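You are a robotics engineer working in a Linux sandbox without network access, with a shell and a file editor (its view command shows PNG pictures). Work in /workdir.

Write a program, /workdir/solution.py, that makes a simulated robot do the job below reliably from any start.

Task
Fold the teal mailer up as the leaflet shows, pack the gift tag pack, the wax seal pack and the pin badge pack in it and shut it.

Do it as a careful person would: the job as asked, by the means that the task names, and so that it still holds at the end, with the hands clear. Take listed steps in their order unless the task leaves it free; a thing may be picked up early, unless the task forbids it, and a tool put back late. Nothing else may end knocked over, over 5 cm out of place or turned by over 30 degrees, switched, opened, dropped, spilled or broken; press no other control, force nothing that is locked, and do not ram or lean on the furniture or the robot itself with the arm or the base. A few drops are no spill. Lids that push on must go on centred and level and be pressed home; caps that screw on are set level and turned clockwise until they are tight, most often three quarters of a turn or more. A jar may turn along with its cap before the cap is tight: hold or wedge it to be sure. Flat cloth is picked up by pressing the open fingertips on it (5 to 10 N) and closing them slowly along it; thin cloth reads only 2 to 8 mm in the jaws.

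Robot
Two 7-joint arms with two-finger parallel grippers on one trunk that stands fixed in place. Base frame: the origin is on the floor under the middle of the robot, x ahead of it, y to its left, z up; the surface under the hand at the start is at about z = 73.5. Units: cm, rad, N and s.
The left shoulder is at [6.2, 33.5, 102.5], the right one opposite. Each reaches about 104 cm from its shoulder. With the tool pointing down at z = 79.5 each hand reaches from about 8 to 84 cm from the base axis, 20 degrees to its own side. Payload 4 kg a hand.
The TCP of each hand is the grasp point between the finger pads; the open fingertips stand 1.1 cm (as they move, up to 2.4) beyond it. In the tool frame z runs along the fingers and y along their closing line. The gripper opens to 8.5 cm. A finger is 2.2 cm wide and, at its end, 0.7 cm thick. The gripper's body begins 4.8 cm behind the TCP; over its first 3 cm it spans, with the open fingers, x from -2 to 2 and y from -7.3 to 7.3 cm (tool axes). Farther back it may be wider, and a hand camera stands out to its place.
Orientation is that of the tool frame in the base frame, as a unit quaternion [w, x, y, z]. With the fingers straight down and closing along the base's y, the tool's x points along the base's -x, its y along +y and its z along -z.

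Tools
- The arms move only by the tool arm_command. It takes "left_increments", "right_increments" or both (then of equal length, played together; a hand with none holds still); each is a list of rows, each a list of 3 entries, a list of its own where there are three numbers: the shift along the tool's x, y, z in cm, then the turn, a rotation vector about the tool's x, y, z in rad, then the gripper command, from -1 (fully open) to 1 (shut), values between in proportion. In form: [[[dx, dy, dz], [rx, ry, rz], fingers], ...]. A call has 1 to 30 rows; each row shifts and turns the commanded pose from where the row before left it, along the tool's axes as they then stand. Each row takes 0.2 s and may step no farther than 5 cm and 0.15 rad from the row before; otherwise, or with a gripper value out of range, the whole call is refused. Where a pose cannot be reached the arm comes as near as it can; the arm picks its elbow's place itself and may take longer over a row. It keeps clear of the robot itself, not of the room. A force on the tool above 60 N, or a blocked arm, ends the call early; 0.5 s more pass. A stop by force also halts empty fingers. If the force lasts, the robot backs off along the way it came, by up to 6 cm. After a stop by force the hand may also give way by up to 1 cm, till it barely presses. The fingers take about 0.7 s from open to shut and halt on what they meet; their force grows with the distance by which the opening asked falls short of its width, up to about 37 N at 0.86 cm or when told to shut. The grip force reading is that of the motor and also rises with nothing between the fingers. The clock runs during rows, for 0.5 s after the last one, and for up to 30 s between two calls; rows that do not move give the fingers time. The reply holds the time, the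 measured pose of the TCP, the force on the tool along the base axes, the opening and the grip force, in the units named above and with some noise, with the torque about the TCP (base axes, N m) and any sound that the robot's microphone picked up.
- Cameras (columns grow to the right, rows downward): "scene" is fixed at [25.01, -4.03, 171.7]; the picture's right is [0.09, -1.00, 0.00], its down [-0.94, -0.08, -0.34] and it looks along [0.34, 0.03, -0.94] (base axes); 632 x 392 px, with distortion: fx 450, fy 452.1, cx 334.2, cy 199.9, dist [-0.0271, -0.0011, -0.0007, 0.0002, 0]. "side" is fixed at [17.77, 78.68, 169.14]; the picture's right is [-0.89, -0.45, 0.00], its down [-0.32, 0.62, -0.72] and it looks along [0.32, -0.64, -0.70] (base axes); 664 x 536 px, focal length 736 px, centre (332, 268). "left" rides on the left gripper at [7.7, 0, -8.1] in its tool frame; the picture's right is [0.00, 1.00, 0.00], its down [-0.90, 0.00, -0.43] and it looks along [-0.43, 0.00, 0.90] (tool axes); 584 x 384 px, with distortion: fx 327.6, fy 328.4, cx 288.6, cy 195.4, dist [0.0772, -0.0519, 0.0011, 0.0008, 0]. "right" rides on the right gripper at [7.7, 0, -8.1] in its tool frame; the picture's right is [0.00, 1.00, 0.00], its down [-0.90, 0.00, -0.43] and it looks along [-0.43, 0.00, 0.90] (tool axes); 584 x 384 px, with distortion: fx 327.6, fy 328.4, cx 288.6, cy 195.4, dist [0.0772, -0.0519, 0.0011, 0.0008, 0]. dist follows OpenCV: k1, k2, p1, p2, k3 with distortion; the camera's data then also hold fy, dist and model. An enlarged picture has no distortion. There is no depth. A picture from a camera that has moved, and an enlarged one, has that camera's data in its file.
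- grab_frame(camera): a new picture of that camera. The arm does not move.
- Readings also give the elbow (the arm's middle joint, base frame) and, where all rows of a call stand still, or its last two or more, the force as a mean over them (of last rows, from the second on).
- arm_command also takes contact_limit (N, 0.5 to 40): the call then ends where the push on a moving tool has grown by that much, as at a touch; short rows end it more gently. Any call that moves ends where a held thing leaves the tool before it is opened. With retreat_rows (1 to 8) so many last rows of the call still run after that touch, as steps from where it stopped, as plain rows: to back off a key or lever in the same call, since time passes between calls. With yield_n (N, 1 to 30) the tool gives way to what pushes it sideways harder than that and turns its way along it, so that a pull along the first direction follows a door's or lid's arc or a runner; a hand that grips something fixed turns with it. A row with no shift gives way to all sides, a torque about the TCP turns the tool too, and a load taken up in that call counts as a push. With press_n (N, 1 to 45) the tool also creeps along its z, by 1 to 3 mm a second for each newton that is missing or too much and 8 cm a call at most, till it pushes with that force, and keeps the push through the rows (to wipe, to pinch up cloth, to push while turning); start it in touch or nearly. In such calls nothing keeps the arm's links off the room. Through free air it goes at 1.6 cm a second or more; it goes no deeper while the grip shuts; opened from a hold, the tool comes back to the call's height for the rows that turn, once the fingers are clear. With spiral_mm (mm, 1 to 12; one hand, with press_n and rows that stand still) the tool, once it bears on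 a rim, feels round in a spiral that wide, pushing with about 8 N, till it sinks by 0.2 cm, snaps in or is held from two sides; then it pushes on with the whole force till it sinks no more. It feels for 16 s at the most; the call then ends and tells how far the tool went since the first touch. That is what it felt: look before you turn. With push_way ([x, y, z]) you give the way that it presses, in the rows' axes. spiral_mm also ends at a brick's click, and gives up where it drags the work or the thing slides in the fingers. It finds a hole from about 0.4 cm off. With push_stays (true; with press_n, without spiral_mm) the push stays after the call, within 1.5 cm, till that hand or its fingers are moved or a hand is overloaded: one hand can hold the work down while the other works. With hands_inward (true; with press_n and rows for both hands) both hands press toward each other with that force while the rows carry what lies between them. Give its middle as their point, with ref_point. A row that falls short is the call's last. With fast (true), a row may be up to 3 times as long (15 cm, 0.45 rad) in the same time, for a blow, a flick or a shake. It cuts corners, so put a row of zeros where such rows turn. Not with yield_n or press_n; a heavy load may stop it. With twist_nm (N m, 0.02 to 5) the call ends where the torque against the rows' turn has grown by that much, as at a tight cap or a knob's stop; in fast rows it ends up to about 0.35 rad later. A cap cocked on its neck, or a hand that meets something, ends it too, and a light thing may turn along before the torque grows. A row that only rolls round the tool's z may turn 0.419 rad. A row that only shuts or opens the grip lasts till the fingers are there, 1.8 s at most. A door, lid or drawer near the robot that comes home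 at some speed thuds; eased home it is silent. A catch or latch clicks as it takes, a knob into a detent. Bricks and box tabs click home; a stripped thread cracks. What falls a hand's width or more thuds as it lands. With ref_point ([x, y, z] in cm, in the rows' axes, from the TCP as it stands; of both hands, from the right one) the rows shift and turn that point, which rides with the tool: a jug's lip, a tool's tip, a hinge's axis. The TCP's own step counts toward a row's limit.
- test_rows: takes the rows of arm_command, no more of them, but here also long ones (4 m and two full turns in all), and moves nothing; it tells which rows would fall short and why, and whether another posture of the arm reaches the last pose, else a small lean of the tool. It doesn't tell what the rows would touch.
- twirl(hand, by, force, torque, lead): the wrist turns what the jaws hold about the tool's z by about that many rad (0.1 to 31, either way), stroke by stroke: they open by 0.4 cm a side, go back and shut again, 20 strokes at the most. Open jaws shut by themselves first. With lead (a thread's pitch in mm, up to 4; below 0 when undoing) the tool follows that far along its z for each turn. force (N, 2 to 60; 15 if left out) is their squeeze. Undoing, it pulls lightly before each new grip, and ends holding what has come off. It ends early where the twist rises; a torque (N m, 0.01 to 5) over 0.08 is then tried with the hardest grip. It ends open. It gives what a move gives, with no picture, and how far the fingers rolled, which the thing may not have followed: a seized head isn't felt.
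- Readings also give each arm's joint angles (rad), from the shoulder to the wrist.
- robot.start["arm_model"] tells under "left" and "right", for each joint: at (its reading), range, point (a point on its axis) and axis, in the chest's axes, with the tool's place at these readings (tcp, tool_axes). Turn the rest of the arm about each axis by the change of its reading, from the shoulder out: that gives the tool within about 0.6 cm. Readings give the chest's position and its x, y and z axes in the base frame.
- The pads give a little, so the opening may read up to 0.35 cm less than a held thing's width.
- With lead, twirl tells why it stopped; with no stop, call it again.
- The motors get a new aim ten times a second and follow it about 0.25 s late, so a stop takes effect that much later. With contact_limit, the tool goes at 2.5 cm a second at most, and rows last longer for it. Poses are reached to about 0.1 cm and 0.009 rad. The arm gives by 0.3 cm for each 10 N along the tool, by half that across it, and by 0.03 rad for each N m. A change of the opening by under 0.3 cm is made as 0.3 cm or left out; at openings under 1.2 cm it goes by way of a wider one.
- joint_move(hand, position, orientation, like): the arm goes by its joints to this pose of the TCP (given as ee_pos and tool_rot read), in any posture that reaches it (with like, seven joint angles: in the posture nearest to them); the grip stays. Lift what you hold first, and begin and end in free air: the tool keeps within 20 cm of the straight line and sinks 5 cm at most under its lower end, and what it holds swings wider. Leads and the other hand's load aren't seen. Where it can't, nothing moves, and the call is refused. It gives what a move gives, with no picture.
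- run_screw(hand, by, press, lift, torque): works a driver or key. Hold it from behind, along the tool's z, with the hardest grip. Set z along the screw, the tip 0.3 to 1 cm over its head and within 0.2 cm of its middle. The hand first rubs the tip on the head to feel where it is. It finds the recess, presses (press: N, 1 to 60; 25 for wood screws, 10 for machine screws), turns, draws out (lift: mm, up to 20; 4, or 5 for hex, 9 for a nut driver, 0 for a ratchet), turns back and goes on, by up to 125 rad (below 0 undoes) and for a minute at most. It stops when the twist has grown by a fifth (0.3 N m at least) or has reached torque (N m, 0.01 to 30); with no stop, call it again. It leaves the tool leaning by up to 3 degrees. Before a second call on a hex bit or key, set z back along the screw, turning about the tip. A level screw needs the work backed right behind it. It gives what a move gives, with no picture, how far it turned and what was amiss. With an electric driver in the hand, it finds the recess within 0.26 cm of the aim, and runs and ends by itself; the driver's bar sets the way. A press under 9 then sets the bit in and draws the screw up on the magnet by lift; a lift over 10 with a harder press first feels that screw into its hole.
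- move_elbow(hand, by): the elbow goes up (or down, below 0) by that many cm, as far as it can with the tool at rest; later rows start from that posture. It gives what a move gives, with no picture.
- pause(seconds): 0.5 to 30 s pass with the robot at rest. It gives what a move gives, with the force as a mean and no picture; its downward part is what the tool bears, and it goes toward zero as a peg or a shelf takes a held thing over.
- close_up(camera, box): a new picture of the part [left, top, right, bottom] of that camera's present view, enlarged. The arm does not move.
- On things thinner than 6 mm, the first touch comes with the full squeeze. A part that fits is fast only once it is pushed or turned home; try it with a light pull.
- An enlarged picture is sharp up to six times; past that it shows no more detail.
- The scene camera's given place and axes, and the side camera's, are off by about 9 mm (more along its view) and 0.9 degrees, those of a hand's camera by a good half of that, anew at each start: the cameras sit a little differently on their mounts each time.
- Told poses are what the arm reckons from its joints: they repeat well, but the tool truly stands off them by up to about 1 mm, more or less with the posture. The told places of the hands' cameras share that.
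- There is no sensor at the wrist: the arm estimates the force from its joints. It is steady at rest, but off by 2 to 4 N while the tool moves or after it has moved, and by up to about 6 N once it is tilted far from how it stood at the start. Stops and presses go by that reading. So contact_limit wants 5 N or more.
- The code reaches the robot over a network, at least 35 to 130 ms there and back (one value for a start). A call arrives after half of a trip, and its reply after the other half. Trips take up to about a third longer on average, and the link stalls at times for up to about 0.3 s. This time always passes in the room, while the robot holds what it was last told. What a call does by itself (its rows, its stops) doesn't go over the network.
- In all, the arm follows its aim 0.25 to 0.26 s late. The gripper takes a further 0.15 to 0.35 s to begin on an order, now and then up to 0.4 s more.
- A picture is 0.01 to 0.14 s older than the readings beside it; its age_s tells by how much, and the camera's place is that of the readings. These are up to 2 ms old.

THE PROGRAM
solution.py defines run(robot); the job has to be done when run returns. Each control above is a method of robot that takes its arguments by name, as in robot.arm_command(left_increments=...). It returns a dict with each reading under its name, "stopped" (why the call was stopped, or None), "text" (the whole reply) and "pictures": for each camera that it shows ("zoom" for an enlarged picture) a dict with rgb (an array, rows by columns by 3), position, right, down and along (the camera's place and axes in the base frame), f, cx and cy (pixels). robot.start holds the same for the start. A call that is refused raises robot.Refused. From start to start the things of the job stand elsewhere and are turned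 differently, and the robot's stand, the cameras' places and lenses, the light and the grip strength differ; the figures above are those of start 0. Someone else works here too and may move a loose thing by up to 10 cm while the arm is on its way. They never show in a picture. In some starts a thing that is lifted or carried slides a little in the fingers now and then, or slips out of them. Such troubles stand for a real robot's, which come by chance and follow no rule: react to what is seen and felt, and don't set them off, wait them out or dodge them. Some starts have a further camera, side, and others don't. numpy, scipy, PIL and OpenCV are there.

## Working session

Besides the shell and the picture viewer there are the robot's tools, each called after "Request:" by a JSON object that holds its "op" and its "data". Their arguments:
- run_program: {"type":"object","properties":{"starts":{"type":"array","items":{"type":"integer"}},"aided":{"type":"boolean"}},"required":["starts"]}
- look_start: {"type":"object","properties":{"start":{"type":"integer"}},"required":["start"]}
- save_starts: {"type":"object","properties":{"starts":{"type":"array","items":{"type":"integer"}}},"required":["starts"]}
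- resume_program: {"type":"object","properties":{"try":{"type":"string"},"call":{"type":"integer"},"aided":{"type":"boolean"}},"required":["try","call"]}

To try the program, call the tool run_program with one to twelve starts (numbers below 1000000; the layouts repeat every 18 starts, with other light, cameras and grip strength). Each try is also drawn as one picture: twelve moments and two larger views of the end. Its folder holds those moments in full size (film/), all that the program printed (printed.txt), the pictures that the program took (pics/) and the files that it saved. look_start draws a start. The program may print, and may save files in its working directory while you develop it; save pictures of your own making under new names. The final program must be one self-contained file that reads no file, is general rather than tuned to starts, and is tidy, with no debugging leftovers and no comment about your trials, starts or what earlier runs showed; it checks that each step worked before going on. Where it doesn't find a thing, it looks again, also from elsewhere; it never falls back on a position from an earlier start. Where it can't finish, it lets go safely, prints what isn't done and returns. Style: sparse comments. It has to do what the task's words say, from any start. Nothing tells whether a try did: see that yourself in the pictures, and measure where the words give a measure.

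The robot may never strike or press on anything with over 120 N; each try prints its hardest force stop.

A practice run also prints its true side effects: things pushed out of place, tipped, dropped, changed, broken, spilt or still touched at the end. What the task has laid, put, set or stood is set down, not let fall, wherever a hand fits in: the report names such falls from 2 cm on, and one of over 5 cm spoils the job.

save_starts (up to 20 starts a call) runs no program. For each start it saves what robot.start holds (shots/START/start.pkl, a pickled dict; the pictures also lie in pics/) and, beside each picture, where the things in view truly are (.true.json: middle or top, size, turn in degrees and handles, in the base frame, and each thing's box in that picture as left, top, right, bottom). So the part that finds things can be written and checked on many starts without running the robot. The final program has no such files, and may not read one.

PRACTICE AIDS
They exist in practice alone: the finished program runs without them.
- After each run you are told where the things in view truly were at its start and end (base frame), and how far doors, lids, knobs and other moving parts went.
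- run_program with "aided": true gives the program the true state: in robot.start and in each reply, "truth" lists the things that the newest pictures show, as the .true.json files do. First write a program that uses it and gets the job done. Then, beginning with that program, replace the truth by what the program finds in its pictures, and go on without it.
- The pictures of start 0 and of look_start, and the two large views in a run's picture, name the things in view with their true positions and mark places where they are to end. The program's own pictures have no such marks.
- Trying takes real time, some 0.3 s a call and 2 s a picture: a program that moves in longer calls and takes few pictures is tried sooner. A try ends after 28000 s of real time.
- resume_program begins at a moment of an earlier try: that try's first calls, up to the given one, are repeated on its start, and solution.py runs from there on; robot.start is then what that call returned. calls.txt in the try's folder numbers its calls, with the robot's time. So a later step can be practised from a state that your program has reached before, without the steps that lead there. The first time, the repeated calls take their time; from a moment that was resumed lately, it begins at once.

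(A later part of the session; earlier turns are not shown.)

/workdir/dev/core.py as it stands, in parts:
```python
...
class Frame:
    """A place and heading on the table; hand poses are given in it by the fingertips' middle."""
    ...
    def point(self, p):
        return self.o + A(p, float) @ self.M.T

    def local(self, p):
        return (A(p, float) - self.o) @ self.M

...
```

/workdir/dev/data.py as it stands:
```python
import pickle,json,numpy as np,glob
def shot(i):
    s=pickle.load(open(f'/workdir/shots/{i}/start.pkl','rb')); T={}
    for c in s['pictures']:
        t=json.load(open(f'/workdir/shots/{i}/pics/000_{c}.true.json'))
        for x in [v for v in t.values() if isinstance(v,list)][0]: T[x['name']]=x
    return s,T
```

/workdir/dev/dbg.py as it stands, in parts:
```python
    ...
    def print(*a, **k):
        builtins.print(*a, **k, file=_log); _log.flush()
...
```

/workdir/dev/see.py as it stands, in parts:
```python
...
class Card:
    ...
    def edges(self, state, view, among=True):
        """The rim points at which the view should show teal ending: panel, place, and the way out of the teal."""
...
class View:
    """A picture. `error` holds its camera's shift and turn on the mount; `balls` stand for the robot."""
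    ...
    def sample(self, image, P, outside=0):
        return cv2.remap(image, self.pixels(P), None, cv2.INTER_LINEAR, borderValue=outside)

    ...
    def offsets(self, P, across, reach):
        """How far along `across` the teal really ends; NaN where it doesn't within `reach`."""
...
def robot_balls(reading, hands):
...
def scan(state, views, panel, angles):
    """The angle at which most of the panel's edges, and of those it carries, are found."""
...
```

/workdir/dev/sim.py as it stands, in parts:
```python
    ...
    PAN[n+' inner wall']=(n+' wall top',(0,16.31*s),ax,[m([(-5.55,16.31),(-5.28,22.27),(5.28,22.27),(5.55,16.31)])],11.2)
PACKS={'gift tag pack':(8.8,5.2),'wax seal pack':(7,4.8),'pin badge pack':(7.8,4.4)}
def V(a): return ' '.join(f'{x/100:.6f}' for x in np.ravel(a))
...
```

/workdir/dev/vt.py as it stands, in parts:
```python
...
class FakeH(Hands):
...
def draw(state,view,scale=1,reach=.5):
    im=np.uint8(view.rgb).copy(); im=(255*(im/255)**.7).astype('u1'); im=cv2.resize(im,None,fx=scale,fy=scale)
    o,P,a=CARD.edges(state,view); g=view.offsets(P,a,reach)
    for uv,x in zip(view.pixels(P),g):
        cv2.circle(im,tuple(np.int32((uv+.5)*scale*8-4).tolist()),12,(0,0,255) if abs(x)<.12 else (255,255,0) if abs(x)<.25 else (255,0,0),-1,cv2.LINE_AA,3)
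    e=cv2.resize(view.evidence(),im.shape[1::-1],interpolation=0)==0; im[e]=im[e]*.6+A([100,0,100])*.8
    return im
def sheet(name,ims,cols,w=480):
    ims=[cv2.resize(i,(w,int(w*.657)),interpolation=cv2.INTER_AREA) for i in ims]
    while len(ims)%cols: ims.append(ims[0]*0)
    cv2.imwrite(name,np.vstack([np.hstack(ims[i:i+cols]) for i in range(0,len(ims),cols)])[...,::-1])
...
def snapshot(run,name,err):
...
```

View /workdir/v/a.png

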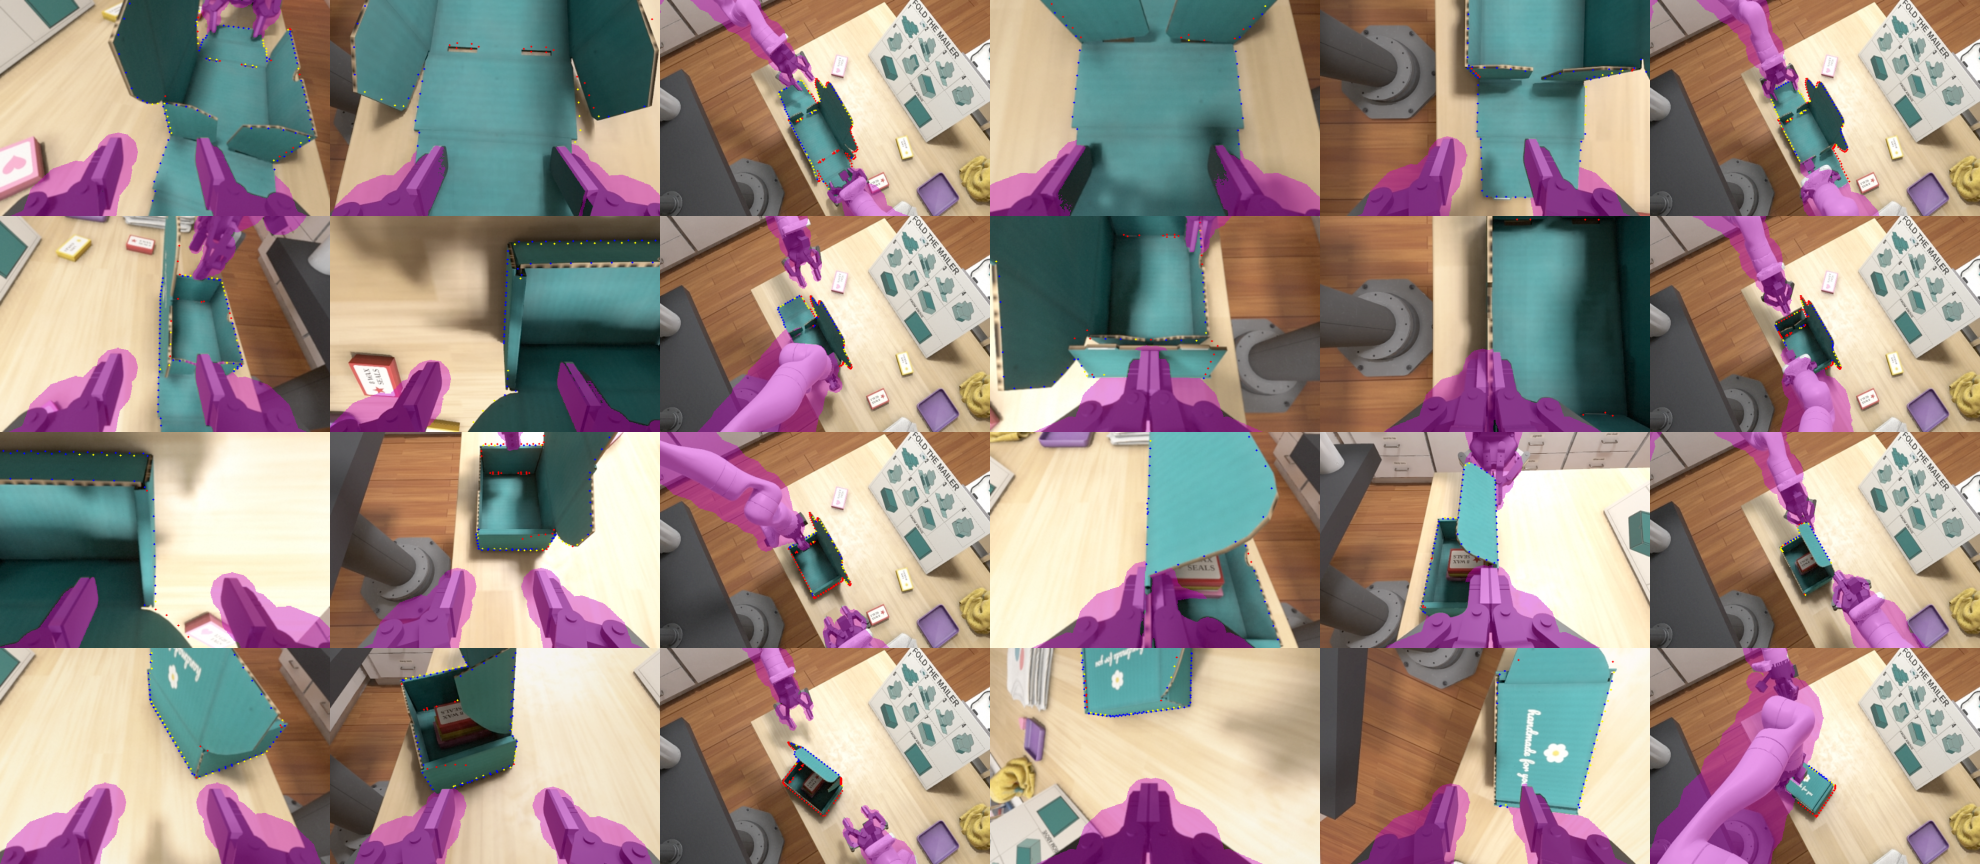

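```bash
cd /workdir; cat > /tmp/t.py <<'E'
exec(open('/workdir/dev/vt.py').read())
ims=[]
err={c:np.zeros(6) for c in('scene','left','right')}
run='/workdir/runs/018_start8'
V,tr,T=snapshot(run,'dragged',err); tr=np.nan_to_num(tr)
cams=[(err['scene'],np.r_[[.9]*3,[.9]*3])]+[(err[c],np.r_[[.5]*3,[.5]*3]) for c in('left','right')]
s2,sd,q=fit(tr,np.r_[.01,.01,.3,np.full(16,.5)],V,[3,3,2,2,1.2,1.2,.7,.7,.4,.4],cameras=cams)
for n,c in(('lb',0),('rb',1),('rf',1),('locked1',1)):
    V,tr,T=snapshot(run,n,err); tr=np.nan_to_num(tr)
    s2,sd,q=fit(tr,np.r_[3,3,8,np.where(tr[3:]>10,8,2)],V,[1.2,1.2,.7,.7,.4,.4]); print(tr.round(),(s2-tr).round(1),sd.round(1),sep='\n')
    ims+=[draw(s2,V[c],1.6)]
print(T['left back ear'],T['left front ear'],T['teal mailer'],T['left outer wall'])
sheet('/workdir/v/a.png',ims,2,934)
E
timeout 500 python3 /tmp/t.py
```

```text
[ 46.  -2.   0.   0.   0.   0.   0.  90.  90.   1.   0.   1.   1. -14. -17.   0.   0.  -0.   0.]
[ 0.2 -0.   0.5  0.1  0.1  0.   0.   0.4  0.3  0.   0.   0.   0.   0.1  0.   0.   0.2  0.2  0.2]
[0.1 0.1 0.3 1.9 2.  2.  2.  5.8 5.6 2.  2.  2.  2.  2.  2.  2.  1.2 1.8 1.8]
[ 46.  -2.   0.   0.   0.   0.   0.  90.  90.   0.  -0.  -0.   0. -14.  89.   0.   0.  -0.   0.]
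[ 0.1 -0.   0.7 -0.   0.   0.   0.   0.8  0.4  0.  -0.2  0.1  0.1  0.   0.   0.   0.   0.  -0. ]
[0.1 0.1 0.3 2.  2.  2.  2.  6.9 5.4 2.  1.1 1.8 1.8 2.  8.  2.  2.  2.  2. ]
[46. -2.  0.  0.  0.  0.  0. 90. 90.  0. -0. -0.  0. 90. 89.  0.  0. -0.  0.]
[ 0.1  0.1  0.6  0.   0.   0.   0.   0.   0.5  0.  -0.1  0.   0.   2.1  2.9  0.   0.2  0.2  0.2]
[0.1 0.1 0.2 2.  2.  2.  2.  8.  7.  2.  1.5 2.  2.  3.4 3.3 2.  1.4 1.9 1.9]
[39. -3.  0. 80. 79.  0.  0. 90. 89.  1.  0.  0.  0. 88. 88.  0. 41. 37. 73.]
[ 0.1 -0.   0.4 -0.6  0.5  0.2  0.1  0.   0.  -0.  -0.3 -0.  -0.   0.   0.  -0.1  0.   0.   0. ]
[0.2 0.1 0.6 1.5 1.6 1.9 2.  8.  8.  2.  1.2 1.8 1.9 8.  8.  2.  8.  8.  8. ]
{'name': 'teal mailer left back ear', 'centre': [43.2, 6.1, 77.1], 'handles': [[41.0, 6.1, 77.1]], 'moves': 'turns', 'axis': [0.18, 0.0, 0.98], 'pivot': [45.8, 6.1, 76.8], 'now': 89.4, 'shut_open': [90.0, 0.0]} {'name': 'teal mailer left front ear', 'centre': [35.4, 6.1, 77.1], 'handles': [[37.6, 6.1, 77.0]], 'moves': 'turns', 'axis': [0.17, 0.0, -0.98], 'pivot': [32.8, 6.1, 76.8], 'now': 90.0, 'shut_open': [90.0, 0.0]} {'name': 'teal mailer', 'centre': [39.2, -2.9, 73.6], 'size': [18.6, 11.8, 0.3], 'yaw': -90.0, 'tilt': 0, 'foot_top_z': [73.5, 73.8]} {'name': 'teal mailer left outer wall', 'centre': [39.3, 9.6, 73.7], 'moves': 'turns', 'axis': [1.0, 0.0, 0.0], 'pivot': [39.3, 6.4, 73.6], 'now': 0.0, 'shut_open': [90.0, 0.0]}
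```

View /workdir/v/a.png

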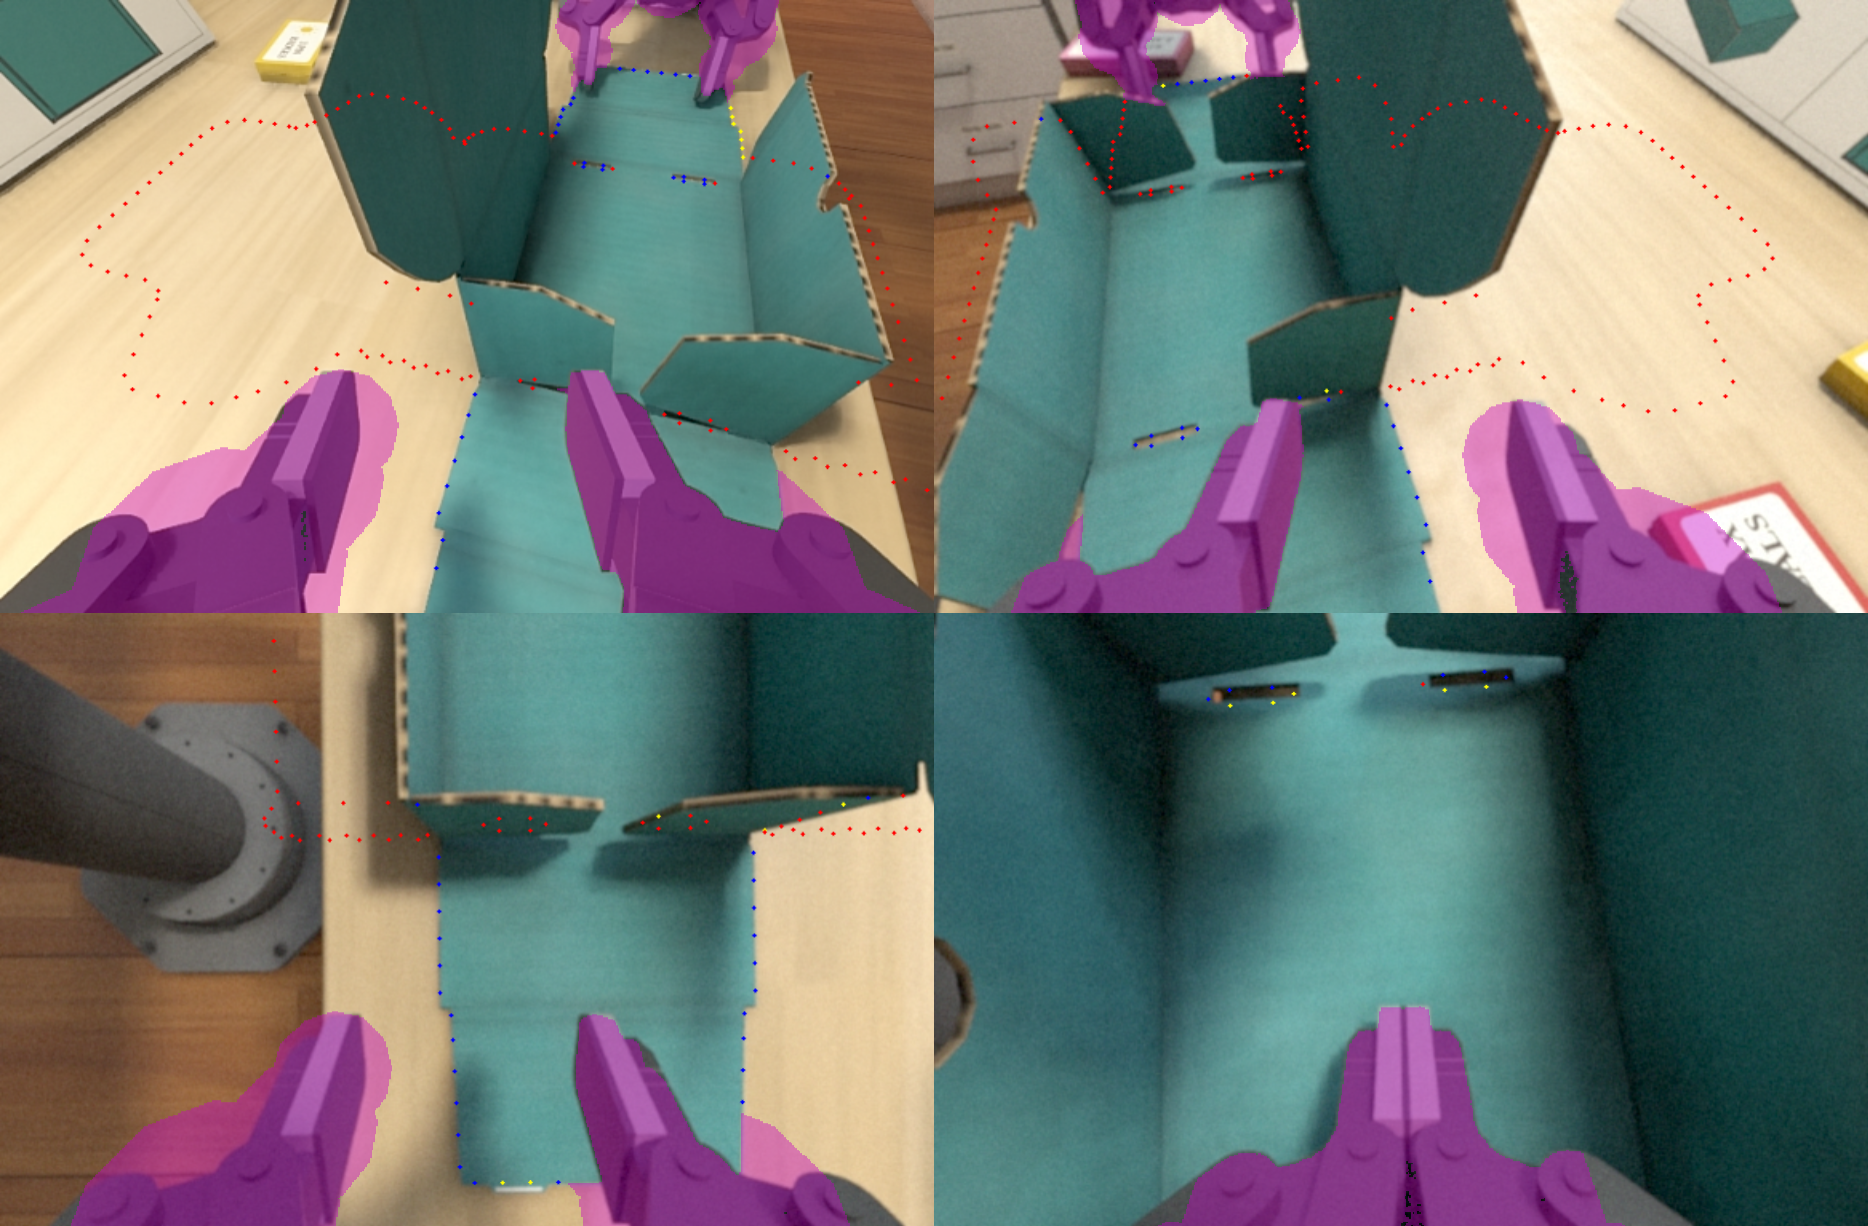

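```bash
cd /workdir; cat > /tmp/t.py <<'E'
exec(open('/workdir/dev/vt.py').read())
ims=[];rng=np.random.default_rng(0)
err={c:np.zeros(6) for c in('scene','left','right')}
run='/workdir/runs/018_start8'
V,tr,T=snapshot(run,'dragged',err); tr=np.nan_to_num(tr); last=tr
cams=[(err['scene'],np.r_[[.9]*3,[.9]*3])]+[(err[c],np.r_[[.5]*3,[.5]*3]) for c in('left','right')]
s2,sd,q=fit(tr,np.r_[.01,.01,.3,np.full(16,.5)],V,[3,3,2,2,1.2,1.2,.7,.7,.4,.4],cameras=cams)
E=[2+CARD.names.index(('ear',s,k)) for s in(1,-1) for k in(-1,1)]
for n,c in(('back',1),('front',0),('lf',0),('lb',0),('rb',1),('rf',1)):
    V,tr,T=snapshot(run,n,err); tr=last=np.where(np.isnan(tr),last,tr)
    for d in(-8,8):
        g=tr.copy(); g[E]+=d
        s2,sd,q=fit(g,np.r_[3,3,8,np.full(16,8)],V,[2,2,1.2,1.2,.7,.7,.4,.4]); print(n,tr[3:5],tr[E],(s2-tr)[[3,4,5]+E].round(1),sd[E].round(1),round(q,2))
    t0=time.time(); print([scan(s2,V,e-2,range(-30,131,8)) for e in E],scan(s2,V,1,range(0,101,6)),scan(s2,V,2,range(0,101,6)),round(time.time()-t0,2))
    if n in('lb','rf','back','front'): ims+=[draw(s2,V[c],1.6)]
sheet('/workdir/v/a.png',ims,2,800)
E
timeout 500 python3 /tmp/t.py
```

```text
back [0. 0.] [  0.  -16.8   1.1 -16.8] [ 0.7  2.5  0.  -7.3 -8.1 -2.8 -6.5] [7.  7.9 4.  6.9] 0.49
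back [0. 0.] [  0.  -16.8   1.1 -16.8] [ 0.6 -0.6  0.   8.   8.   1.5  7.4] [8.  8.  3.9 7. ] 0.5
[18, 50, 2, 26] 0 84 0.28
front [83.6 83. ] [-14.1 -16.8 -14.1 -16.8] [-1.4  0.4  1.1 -1.3 -5.1 -0.4 -2.8] [4.8 2.9 2.5 2.6] 0.83
front [83.6 83. ] [-14.1 -16.8 -14.1 -16.8] [-1.9 -0.2  2.   3.6 -0.5  2.  -0.6] [3.4 4.1 2.7 2.8] 0.85
[2, -22, -14, -22] 84 84 0.31
lf [83.6 83. ] [ 90.2 -16.8 -14.1 -16.8] [-2.1  1.   0.8  0.9 -2.8 -1.8 -2.6] [3.1 2.6 3.1 2.6] 0.82
lf [83.6 83. ] [ 90.2 -16.8 -14.1 -16.8] [-2.2  0.2  2.   4.   0.2  0.6 -0.1] [3.3 2.8 3.1 2.7] 0.83
[90, -22, -14, -22] 78 84 0.29
lb [83.6 83. ] [ 90.2  89.7 -14.1 -16.8] [-2.  -4.1  2.5 -2.6 -2.3 -2.2 -3.6] [5.9 5.6 3.1 3.4] 0.72
lb [83.6 83. ] [ 90.2  89.7 -14.1 -16.8] [-1.9 -3.7  2.1  6.   7.1  0.2  1.4] [4.6 5.2 3.  3.2] 0.73
[98, 90, -14, -14] 78 78 0.34
rb [83.6 83. ] [ 90.2  89.7 -14.1  88.9] [-2.3 -2.9  1.1 -7.3 -7.4 -6.4 -1.6] [7.8 7.9 6.9 4.6] 0.69
rb [83.6 83. ] [ 90.2  89.7 -14.1  88.9] [-2.5 -2.8  1.2  7.1  7.8  2.   4.5] [7.3 7.5 3.8 4.7] 0.73
[90, 90, -14, 90] 78 78 0.31
rf [83.6 83. ] [90.2 89.7 89.8 88.9] [-1.1 -2.2  1.4 -7.9 -7.9 -1.9 -8. ] [8. 8. 3. 8.] 0.68
rf [83.6 83. ] [90.2 89.7 89.8 88.9] [-1.1 -2.3  1.6  8.2  8.2  1.9  1.4] [8.  8.  3.6 1.8] 0.76
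[82, 90, 90, 90] 78 78 0.32
```

View /workdir/v/a.png

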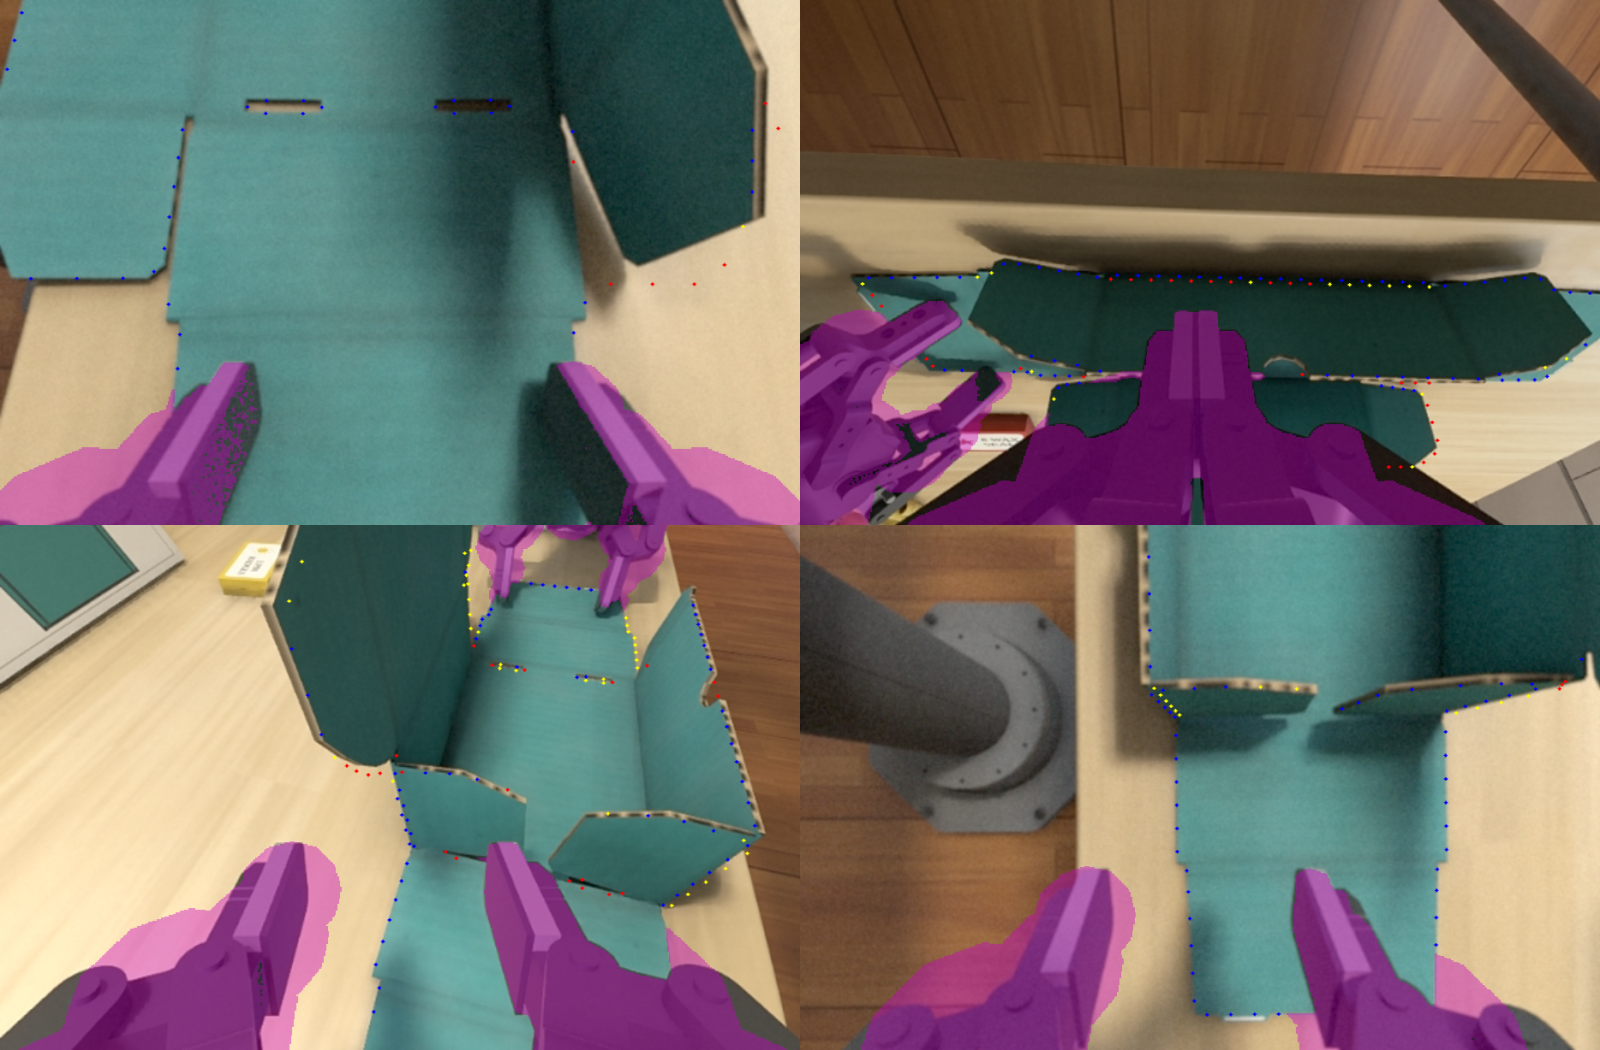

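```bash
cd /workdir; cat > /tmp/t.py <<'E'
exec(open('/workdir/dev/vt.py').read())
R={}; crops=[]; FIT={}
for i in range(0,36):
    s,T=shot(i); H=FakeH(s); balls=robot_balls(s,H)
    err={c:np.zeros(6) for c in('scene','left','right')}
    V=[View(s['pictures'][c],np.eye(3) if c=='scene' else None,err[c],balls) for c in err]
    m=T['teal mailer']; tr=np.r_[m['centre'][:2],m['yaw']+90,np.zeros(16)]
    cams=[(err['scene'],np.r_[[.9]*3,[.9]*3])]+[(err[c],np.r_[[.5]*3,[.5]*3]) for c in('left','right')]
    s2,sd,q=fit(tr,np.r_[.03,.03,.4,np.full(16,.5)],V,[3,3,2,2,1.2,1.2,.7,.7,.4,.4],cameras=cams); FIT[i]=s2,err
    F=Frame([*s2[:2],73.5],s2[2])
    for v in V[1:]:
        o,P,a=CARD.edges(s2,v); g=v.offsets(P,a,.6)
        for p,x in zip(F.local(P),g):
            if np.isfinite(x): R.setdefault((round(p[0],1),round(abs(p[1]),1)),[]).append(x)
    for n in('gift tag pack','wax seal pack','pin badge pack'):
      if i%2==0 or i==13:
        t=T[n]; G=Frame([*t['centre'][:2],75.1],t['yaw']); X=G.point(np.mgrid[-6:6:.15,-4:4:.15,0:1].reshape(3,80,54).T)
        v=V[1] if n[0]=='g' else V[2]
        crops.append(np.vstack([np.uint8(w.sample(w.rgb,X)) for w in(v,V[0])]))
pickle.dump(FIT,open('/workdir/dev/fit36.pkl','wb'))
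print(np.median(np.concatenate(list(R.values()))))
print(' '.join(f'{k[0]},{k[1]}:{np.median(v):+.2f}' for k,v in sorted(R.items()) if len(v)>8 and abs(np.median(v)+.02)>.07))
cv2.imwrite('/workdir/v/a.png',np.vstack([np.hstack(crops[k::3]) for k in range(3)])[...,::-1])
E
timeout 500 python3 /tmp/t.py
```

```text
-0.008386580751477975
-3.7,22.3:+0.16 -2.6,22.3:+0.16 -1.9,8.6:+0.05 -1.8,8.6:+0.06 2.6,22.3:+0.15 3.7,22.3:+0.14 12.6,9.5:-0.13 12.7,9.5:-0.15 13.2,10.5:-0.16 14.1,11.5:-0.15 15.1,12.2:-0.13 15.8,12.7:-0.11 16.6,13.3:-0.12 22.9,8.2:+0.11 23.5,7.7:+0.12 28.9,6.0:+0.05
```

View /workdir/v/a.png

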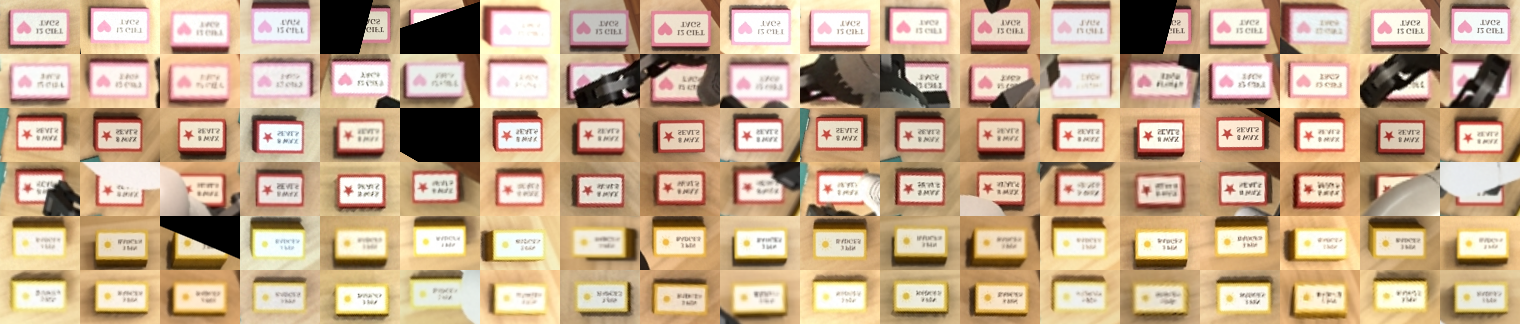

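```bash
cd /workdir; cat runs/01[6-9]*/calls_full.txt runs/02*/calls_full.txt | grep -vE '^(left|right)_|^t:|^chest|^picture|^truth|^$' | sed -E 's/^#[0-9]+ //; s/-?[0-9]+(\.[0-9]+)?/N/g' | cut -c1-330 | sort | uniq -c | sort -rn | head -30; grep -B1 -A22 'out of reach' runs/01[78]*/calls_full.txt | head -30 | cut -c1-400; grep -h -m3 joint_move runs/018_start9/calls.txt | cut -c1-200; head -5 runs/018_start9/calls.txt | cut -c1-100
```

```text
    546 arm_command t: N
    318 right joints allow a turn about the tool's z of: [N, N]
    300 left joints allow a turn about the tool's z of: [N, N]
    249 grab_frame taken
     86 stops so far: N, the hardest at N N
      8 joint_move t: N
      6 stopped in row N (right hand): the held thing left the tool; the commanded pose is now the measured one
      5 stopped in row N (right hand): the force on the tool passed its limit at N N (the readings are from after the stop); the commanded pose is now the measured one
      5 right hand out of reach, approached as far as the arm can: row N (row N: joint N, N at its end (N is at the shoulder); short by N cm and N rad)
      3 heard: click, click
      2 stopped in row N (right hand): the force on the tool changed by as much as was asked; the commanded pose now lies on the row's line, as far along as the tool got
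      2 stopped in row N (left hand): the held thing left the tool; the commanded pose is now the measured one
      2 stopped in row N (left hand): the force on the tool passed its limit at N N (the readings are from after the stop); the commanded pose is now the measured one
      2 stopped in row N (left hand): the force on the tool changed by as much as was asked; the commanded pose now lies on the row's line, as far along as the tool got
      2 right hand out of reach, approached as far as the arm can: row N (row N: the arm would meet the robot's body; short by N cm and N rad)
      2 left hand out of reach, approached as far as the arm can: row N (row N: joint N at its end (N is at the shoulder); short by N cm and N rad)
runs/017_start8/calls_full.txt-right_elbow: [24.91, -5.08, 127.7]
runs/017_start8/calls_full.txt:right hand out of reach, approached as far as the arm can: row 7 (row 7: the arm would meet the robot's body; short by 0.3 cm and 0.0 rad)
runs/017_start8/calls_full.txt-right joints allow a turn about the tool's z of: [3.316, 0.0]
runs/017_start8/calls_full.txt-chest position: [-0.05, 0.01, 102.49]
runs/017_start8/calls_full.txt-chest axes: [[1.0, 0.0, 0.0006], [0.0, 1.0, -0.0001], [-0.0006, 0.0001, 1.0]]
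runs/017_start8/calls_full.txt-#15 arm_command t: 23.1
runs/017_start8/calls_full.txt-left_ee_pos: [55.23, 6.87, 76.02]
runs/017_start8/calls_full.txt-left_tool_rot: [0.323, 0.627, -0.621, 0.342]
runs/017_start8/calls_full.txt-left_force: [5.7, 0.7, 25.3]
runs/017_start8/calls_full.txt-left_still pressing with: 25
runs/017_start8/calls_full.txt-left_torque: [-0.75, -0.05, 0.05]
runs/017_start8/calls_full.txt-left_width: 0.0
runs/017_start8/calls_full.txt-left_gripper_force: 17.7
runs/017_start8/calls_full.txt-left_joint angles: [-0.457, 1.278, -0.78, 1.681, -0.536, 0.471, 2.19]
runs/017_start8/calls_full.txt-left_elbow: [41.71, 51.41, 114.99]
runs/017_start8/calls_full.txt-right_ee_pos: [27.97, -10.1, 92.58]
runs/017_start8/calls_full.txt-right_tool_rot: [0.215, -0.008, 0.977, 0.003]
runs/017_start8/calls_full.txt-right_force: [-0.1, 0.1, -2.6]
runs/017_start8/calls_full.txt-right_torque: [0.09, -0.16, -0.09]
runs/017_start8/calls_full.txt-right_width: 0.0
runs/017_start8/calls_full.txt-right_gripper_force: 19.9
runs/017_start8/calls_full.txt-right_joint angles: [0.393, 0.168, -0.878, 2.314, 0.838, 0.756, 1.265]
runs/017_start8/calls_full.txt-right_elbow: [12.28, -31.2, 144.09]
runs/017_start8/calls_full.txt-right joints allow a turn about the tool's z of: [4.363, -2.443]
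1 2.1 s joint_move
2 18.1 s joint_move
1 2.1 s joint_move
2 18.1 s joint_move
3 18.2 s grab_frame
4 20.9 s arm_command
5 22.3 s arm_command
```

```bash
cd /workdir; ./S 018 9 260 | head -34 | cut -c1-210; echo; ./S 018 8 260 | head -16 | cut -c1-210
```

```text
ready #2 t=18.1 box [49.4, -8.1] -5 |l e0.02,0.1 F[ 0 -1 -1] w8.51 |r e0.00,0.0 F[ 0 0 -1] w8.51
flat #10 t=25.6 box [49.4, -5.5] -2 
flat #17 t=32.0 box [49.4, -5.3] -1 
up #21 t=42.6 box [55.7, -5.7, 79.6] 2 t90 bw=90 fw=6 low=-10 |l e0.21,0.2 F[-4 2 26] w0.0 |r e0.09,0.6 F[-2 0 1] w0.0
down #22 t=45.7 box [51.1, -5.9, 77.3] 2 t37 bw=37 |l e0.20,0.3 F[-4 2 26] w0.0 |r e0.19,0.4 F[-0 -1 -0] w0.0
air #24 t=50.0 box [51.1, -5.9, 77.2] 2 t37 |l e0.12,0.4 F[-0 -3 -1] w0.0 |r e0.17,0.8 F[-0 0 -1] w7.56
lifted #27 t=50.0 box [51.1, -5.9, 77.2] 2 t37 
held #30 t=53.5 box [49.8, -5.9] 2 bw=34 |l e0.15,0.3 F[-1 -2 -0] w0.0 |r e0.00,0.0 F[-2 -1 31] w7.88
over #31 t=58.4 box [49.8, -5.9] 2 bw=136 |l e0.30,0.7 F[ 5 -0 2] w0.0 |r e0.03,0.1 F[-2 -0 34] w7.92
hard #32 t=62.0 box [49.8, -5.9] 2 bw=151 lbe=-31 rbe=-31 |l e0.00,0.0 F[ 6 3 43] w0.0 |r e0.02,0.1 F[-2 -1 34] w7.88
eased #33 t=64.0 box [49.6, -5.9] 2 bw=149 lbe=-36 rbe=-36 |l e0.00,0.0 F[ 6 -2 4] w0.0
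rest #34 t=68.9 box [49.6, -5.9] 2 lbe=-16 rbe=-16 |l e0.00,0.0 F[-2 -1 0] w0.0 |r e0.04,0.2 F[-3 -1 34] w7.92
back #37 t=68.9 box [49.6, -5.9] 2 lbe=-16 rbe=-16
over #39 t=77.1 box [51.3, -5.9] -2 bw=83 fw=123 rbe=-16 |l e0.21,0.3 F[-3 -1 -1] w0.0 |r e0.27,1.1 F[ 1 2 34] w7.88
hard #40 t=80.6 box [51.3, -5.9] -2 bw=83 fw=150 lfe=-28 rbe=-16 rfe=-28 |l e0.00,0.0 F[-9 9 42] w0.0 |r e0.24,1.2 F[ 1 2 34] w7.92
eased #41 t=82.6 box [51.3, -5.9] -2 bw=83 fw=146 lfe=-26 rbe=-16 rfe=-26 |l e0.00,0.0 F[-1 1 6] w0.0
rest #42 t=85.0 box [51.3, -5.9] -2 bw=83 fw=83 lfe=-12 rbe=-16 rfe=-12 |l e0.00,0.0 F[ 2 0 -1] w0.0 |r e0.25,1.0 F[ 1 2 34] w7.92
front #45 t=85.0 box [51.3, -5.9] -2 bw=83 fw=83 lfe=-12 rbe=-16 rfe=-12
pinched #48 t=93.4 box [51.3, -5.9] -2 fw=89 lbe=-16 lfe=172 rbe=-16 rfe=-12 |l e0.20,0.6 F[ 3 -2 -2] w0.76 |r e0.27,1.0 F[ 0 2 34] w7.92
ear #49 t=95.8 box [51.3, -5.9] -2 lfe=90 rbe=-16 rfe=-12 |l e0.14,0.2 F[ 0 -0 -2] w5.04 |r e0.27,1.0 F[ 0 2 35] w7.92
lf #52 t=95.8 box [51.3, -5.9] -2 lfe=90 rbe=-16 rfe=-12
pinched #55 t=102.9 box [51.2, -5.9] -1 bw=82 lbe=170 lfe=90 rbe=-16 rfe=-12 |l e0.11,0.2 F[-2 1 0] w1.84 |r e0.25,0.7 F[-0 2 34] w7.96
ear #56 t=105.3 box [51.2, -5.9] -1 lbe=90 lfe=90 rbe=-16 rfe=-12 |l e0.12,0.2 F[-1 -1 0] w5.0 |r e0.24,0.7 F[-1 2 34] w7.92
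lb #59 t=105.3 box [51.2, -5.9] -1 lbe=90 lfe=90 rbe=-16 rfe=-12
pinched #67 t=119.8 box [51.2, -5.9] -1 bw=83 lbe=90 lfe=90 rbe=170 |l e0.06,0.0 F[-4 3 35] w7.92 |r e0.06,0.5 F[-0 0 -2] w1.93
ear #68 t=122.2 box [51.2, -5.9] -1 lbe=90 lfe=90 rbe=89 rfe=-12 |l e0.06,0.2 F[-4 3 35] w7.92 |r e0.10,0.4 F[ 1 0 -2] w5.0
rb #71 t=122.2 box [51.2, -5.9] -1 lbe=90 lfe=90 rbe=89 rfe=-12
pinched #74 t=128.8 box [51.2, -5.9] -1 fw=87 lbe=90 lfe=90 rbe=89 rfe=172 |l e0.06,0.2 F[-5 2 35] w7.92 |r e0.15,0.2 F[ 2 2 -1] w0.92
ear #75 t=131.2 box [51.2, -5.9] -1 lbe=90 lfe=90 rbe=89 rfe=91 |l e0.06,0.2 F[-4 2 35] w7.92 |r e0.11,0.4 F[ 1 1 -1] w5.04
rf #78 t=131.2 box [51.2, -5.9] -1 lbe=90 lfe=90 rbe=89 rfe=91
slid #90 t=144.8 box [45.8, -6.0] -6 bw=77 fw=81 lbe=90 lfe=90 rbe=89 rfe=91 |l e0.00,0.0 F[ 0 7 30] w0.0 |r e0.04,0.2 F[ 0 0 -2] w0.0
below #91 t=147.1 box [45.8, -6.0] -6 bw=77 fw=81 lbe=90 lfe=90 rbe=89 rfe=91 |l e0.00,0.2 F[ 1 6 30] w0.0 |r e0.52,0.7 F[-4 -7 12] w0.0
curled #92 t=150.3 box [45.9, -6.0] -6 bw=76 fw=78 lbe=90 lfe=90 rbe=110 rfe=116 riw=32 row=95 rwt=60 |l e0.06,0.2 F[-2 0 3] w0.0 |r e0.00,0.0 F[-2 -0 3] w0.0
rest #93 t=152.9 box [45.9, -6.0] -6 bw=76 fw=76 lbe=90 lfe=90 rbe=89 rfe=91 riw=19 rwt=31 |l e0.09,0.3 F[-2 0 3] w0.0 |r e0.25,0.1 F[ 0 1 -1] w0.0

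ready #2 t=3.6 box [45.2, -2.8] 5 |l e0.02,0.0 F[-0 1 0] w8.53 |r e0.00,0.0 F[ 0 -1 -1] w8.53
flat #10 t=10.6 box [44.3, -1.9] 2 
flat #17 t=17.0 box [44.1, -1.7] 1 
up #21 t=27.4 box [50.4, -1.9, 79.6] 3 t89 bw=89 fw=8 low=-12 |l e0.22,0.4 F[-0 2 24] w0.0 |r e0.05,0.5 F[-4 1 -1] w0.0
down #22 t=31.1 box [45.8, -2.1, 77.3] 3 t37 bw=37 |l e0.19,0.3 F[-2 2 25] w0.0 |r e0.12,0.4 F[ 0 1 -2] w0.0
air #24 t=36.3 box [45.7, -2.1, 77.2] 3 t37 |l e0.09,0.4 F[ 0 -1 -2] w0.0 |r e0.04,0.3 F[ 2 -2 0] w7.51
lifted #27 t=36.3 box [45.7, -2.1, 77.2] 3 t37 
held #30 t=39.9 box [44.4, -2.2] 3 bw=34 |l e0.13,0.3 F[ 0 -2 -1] w0.0 |r e0.00,0.0 F[ 0 -2 31] w7.79
over #31 t=44.9 box [44.4, -2.2] 3 bw=136 |l e0.36,0.3 F[4 1 2] w0.0 |r e0.04,0.2 F[-0 -2 35] w7.89
hard #32 t=48.4 box [44.4, -2.2] 3 bw=151 lbe=-33 rbe=-33 |l e0.00,0.0 F[ 2 4 42] w0.0 |r e0.05,0.3 F[ 0 -2 35] w7.89
eased #33 t=50.4 box [44.4, -2.2] 3 bw=150 lbe=-37 rbe=-37 |l e0.00,0.0 F[ 5 -2 5] w0.0
rest #34 t=55.2 box [44.4, -2.2] 3 lbe=-17 rbe=-17 |l e0.00,0.0 F[ 0 -1 -2] w0.0 |r e0.06,0.3 F[-1 -2 36] w7.89
back #37 t=55.2 box [44.4, -2.2] 3 lbe=-17 rbe=-17
over #39 t=64.0 box [45.7, -2.1] 0 bw=83 fw=126 rbe=-17 |l e0.16,0.3 F[-3 -0 0] w0.0 |r e0.22,1.2 F[ 3 0 34] w7.85
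hard #40 t=67.6 box [45.7, -2.1] 0 bw=83 fw=151 lfe=-31 rbe=-17 rfe=-31 |l e0.00,0.0 F[-7 8 41] w0.0 |r e0.19,1.3 F[ 3 0 34] w7.85
eased #41 t=69.5 box [45.7, -2.1] 0 bw=83 fw=147 lfe=-28 rbe=-17 rfe=-28 |l e0.00,0.0 F[-1 -1 6] w0.0
```

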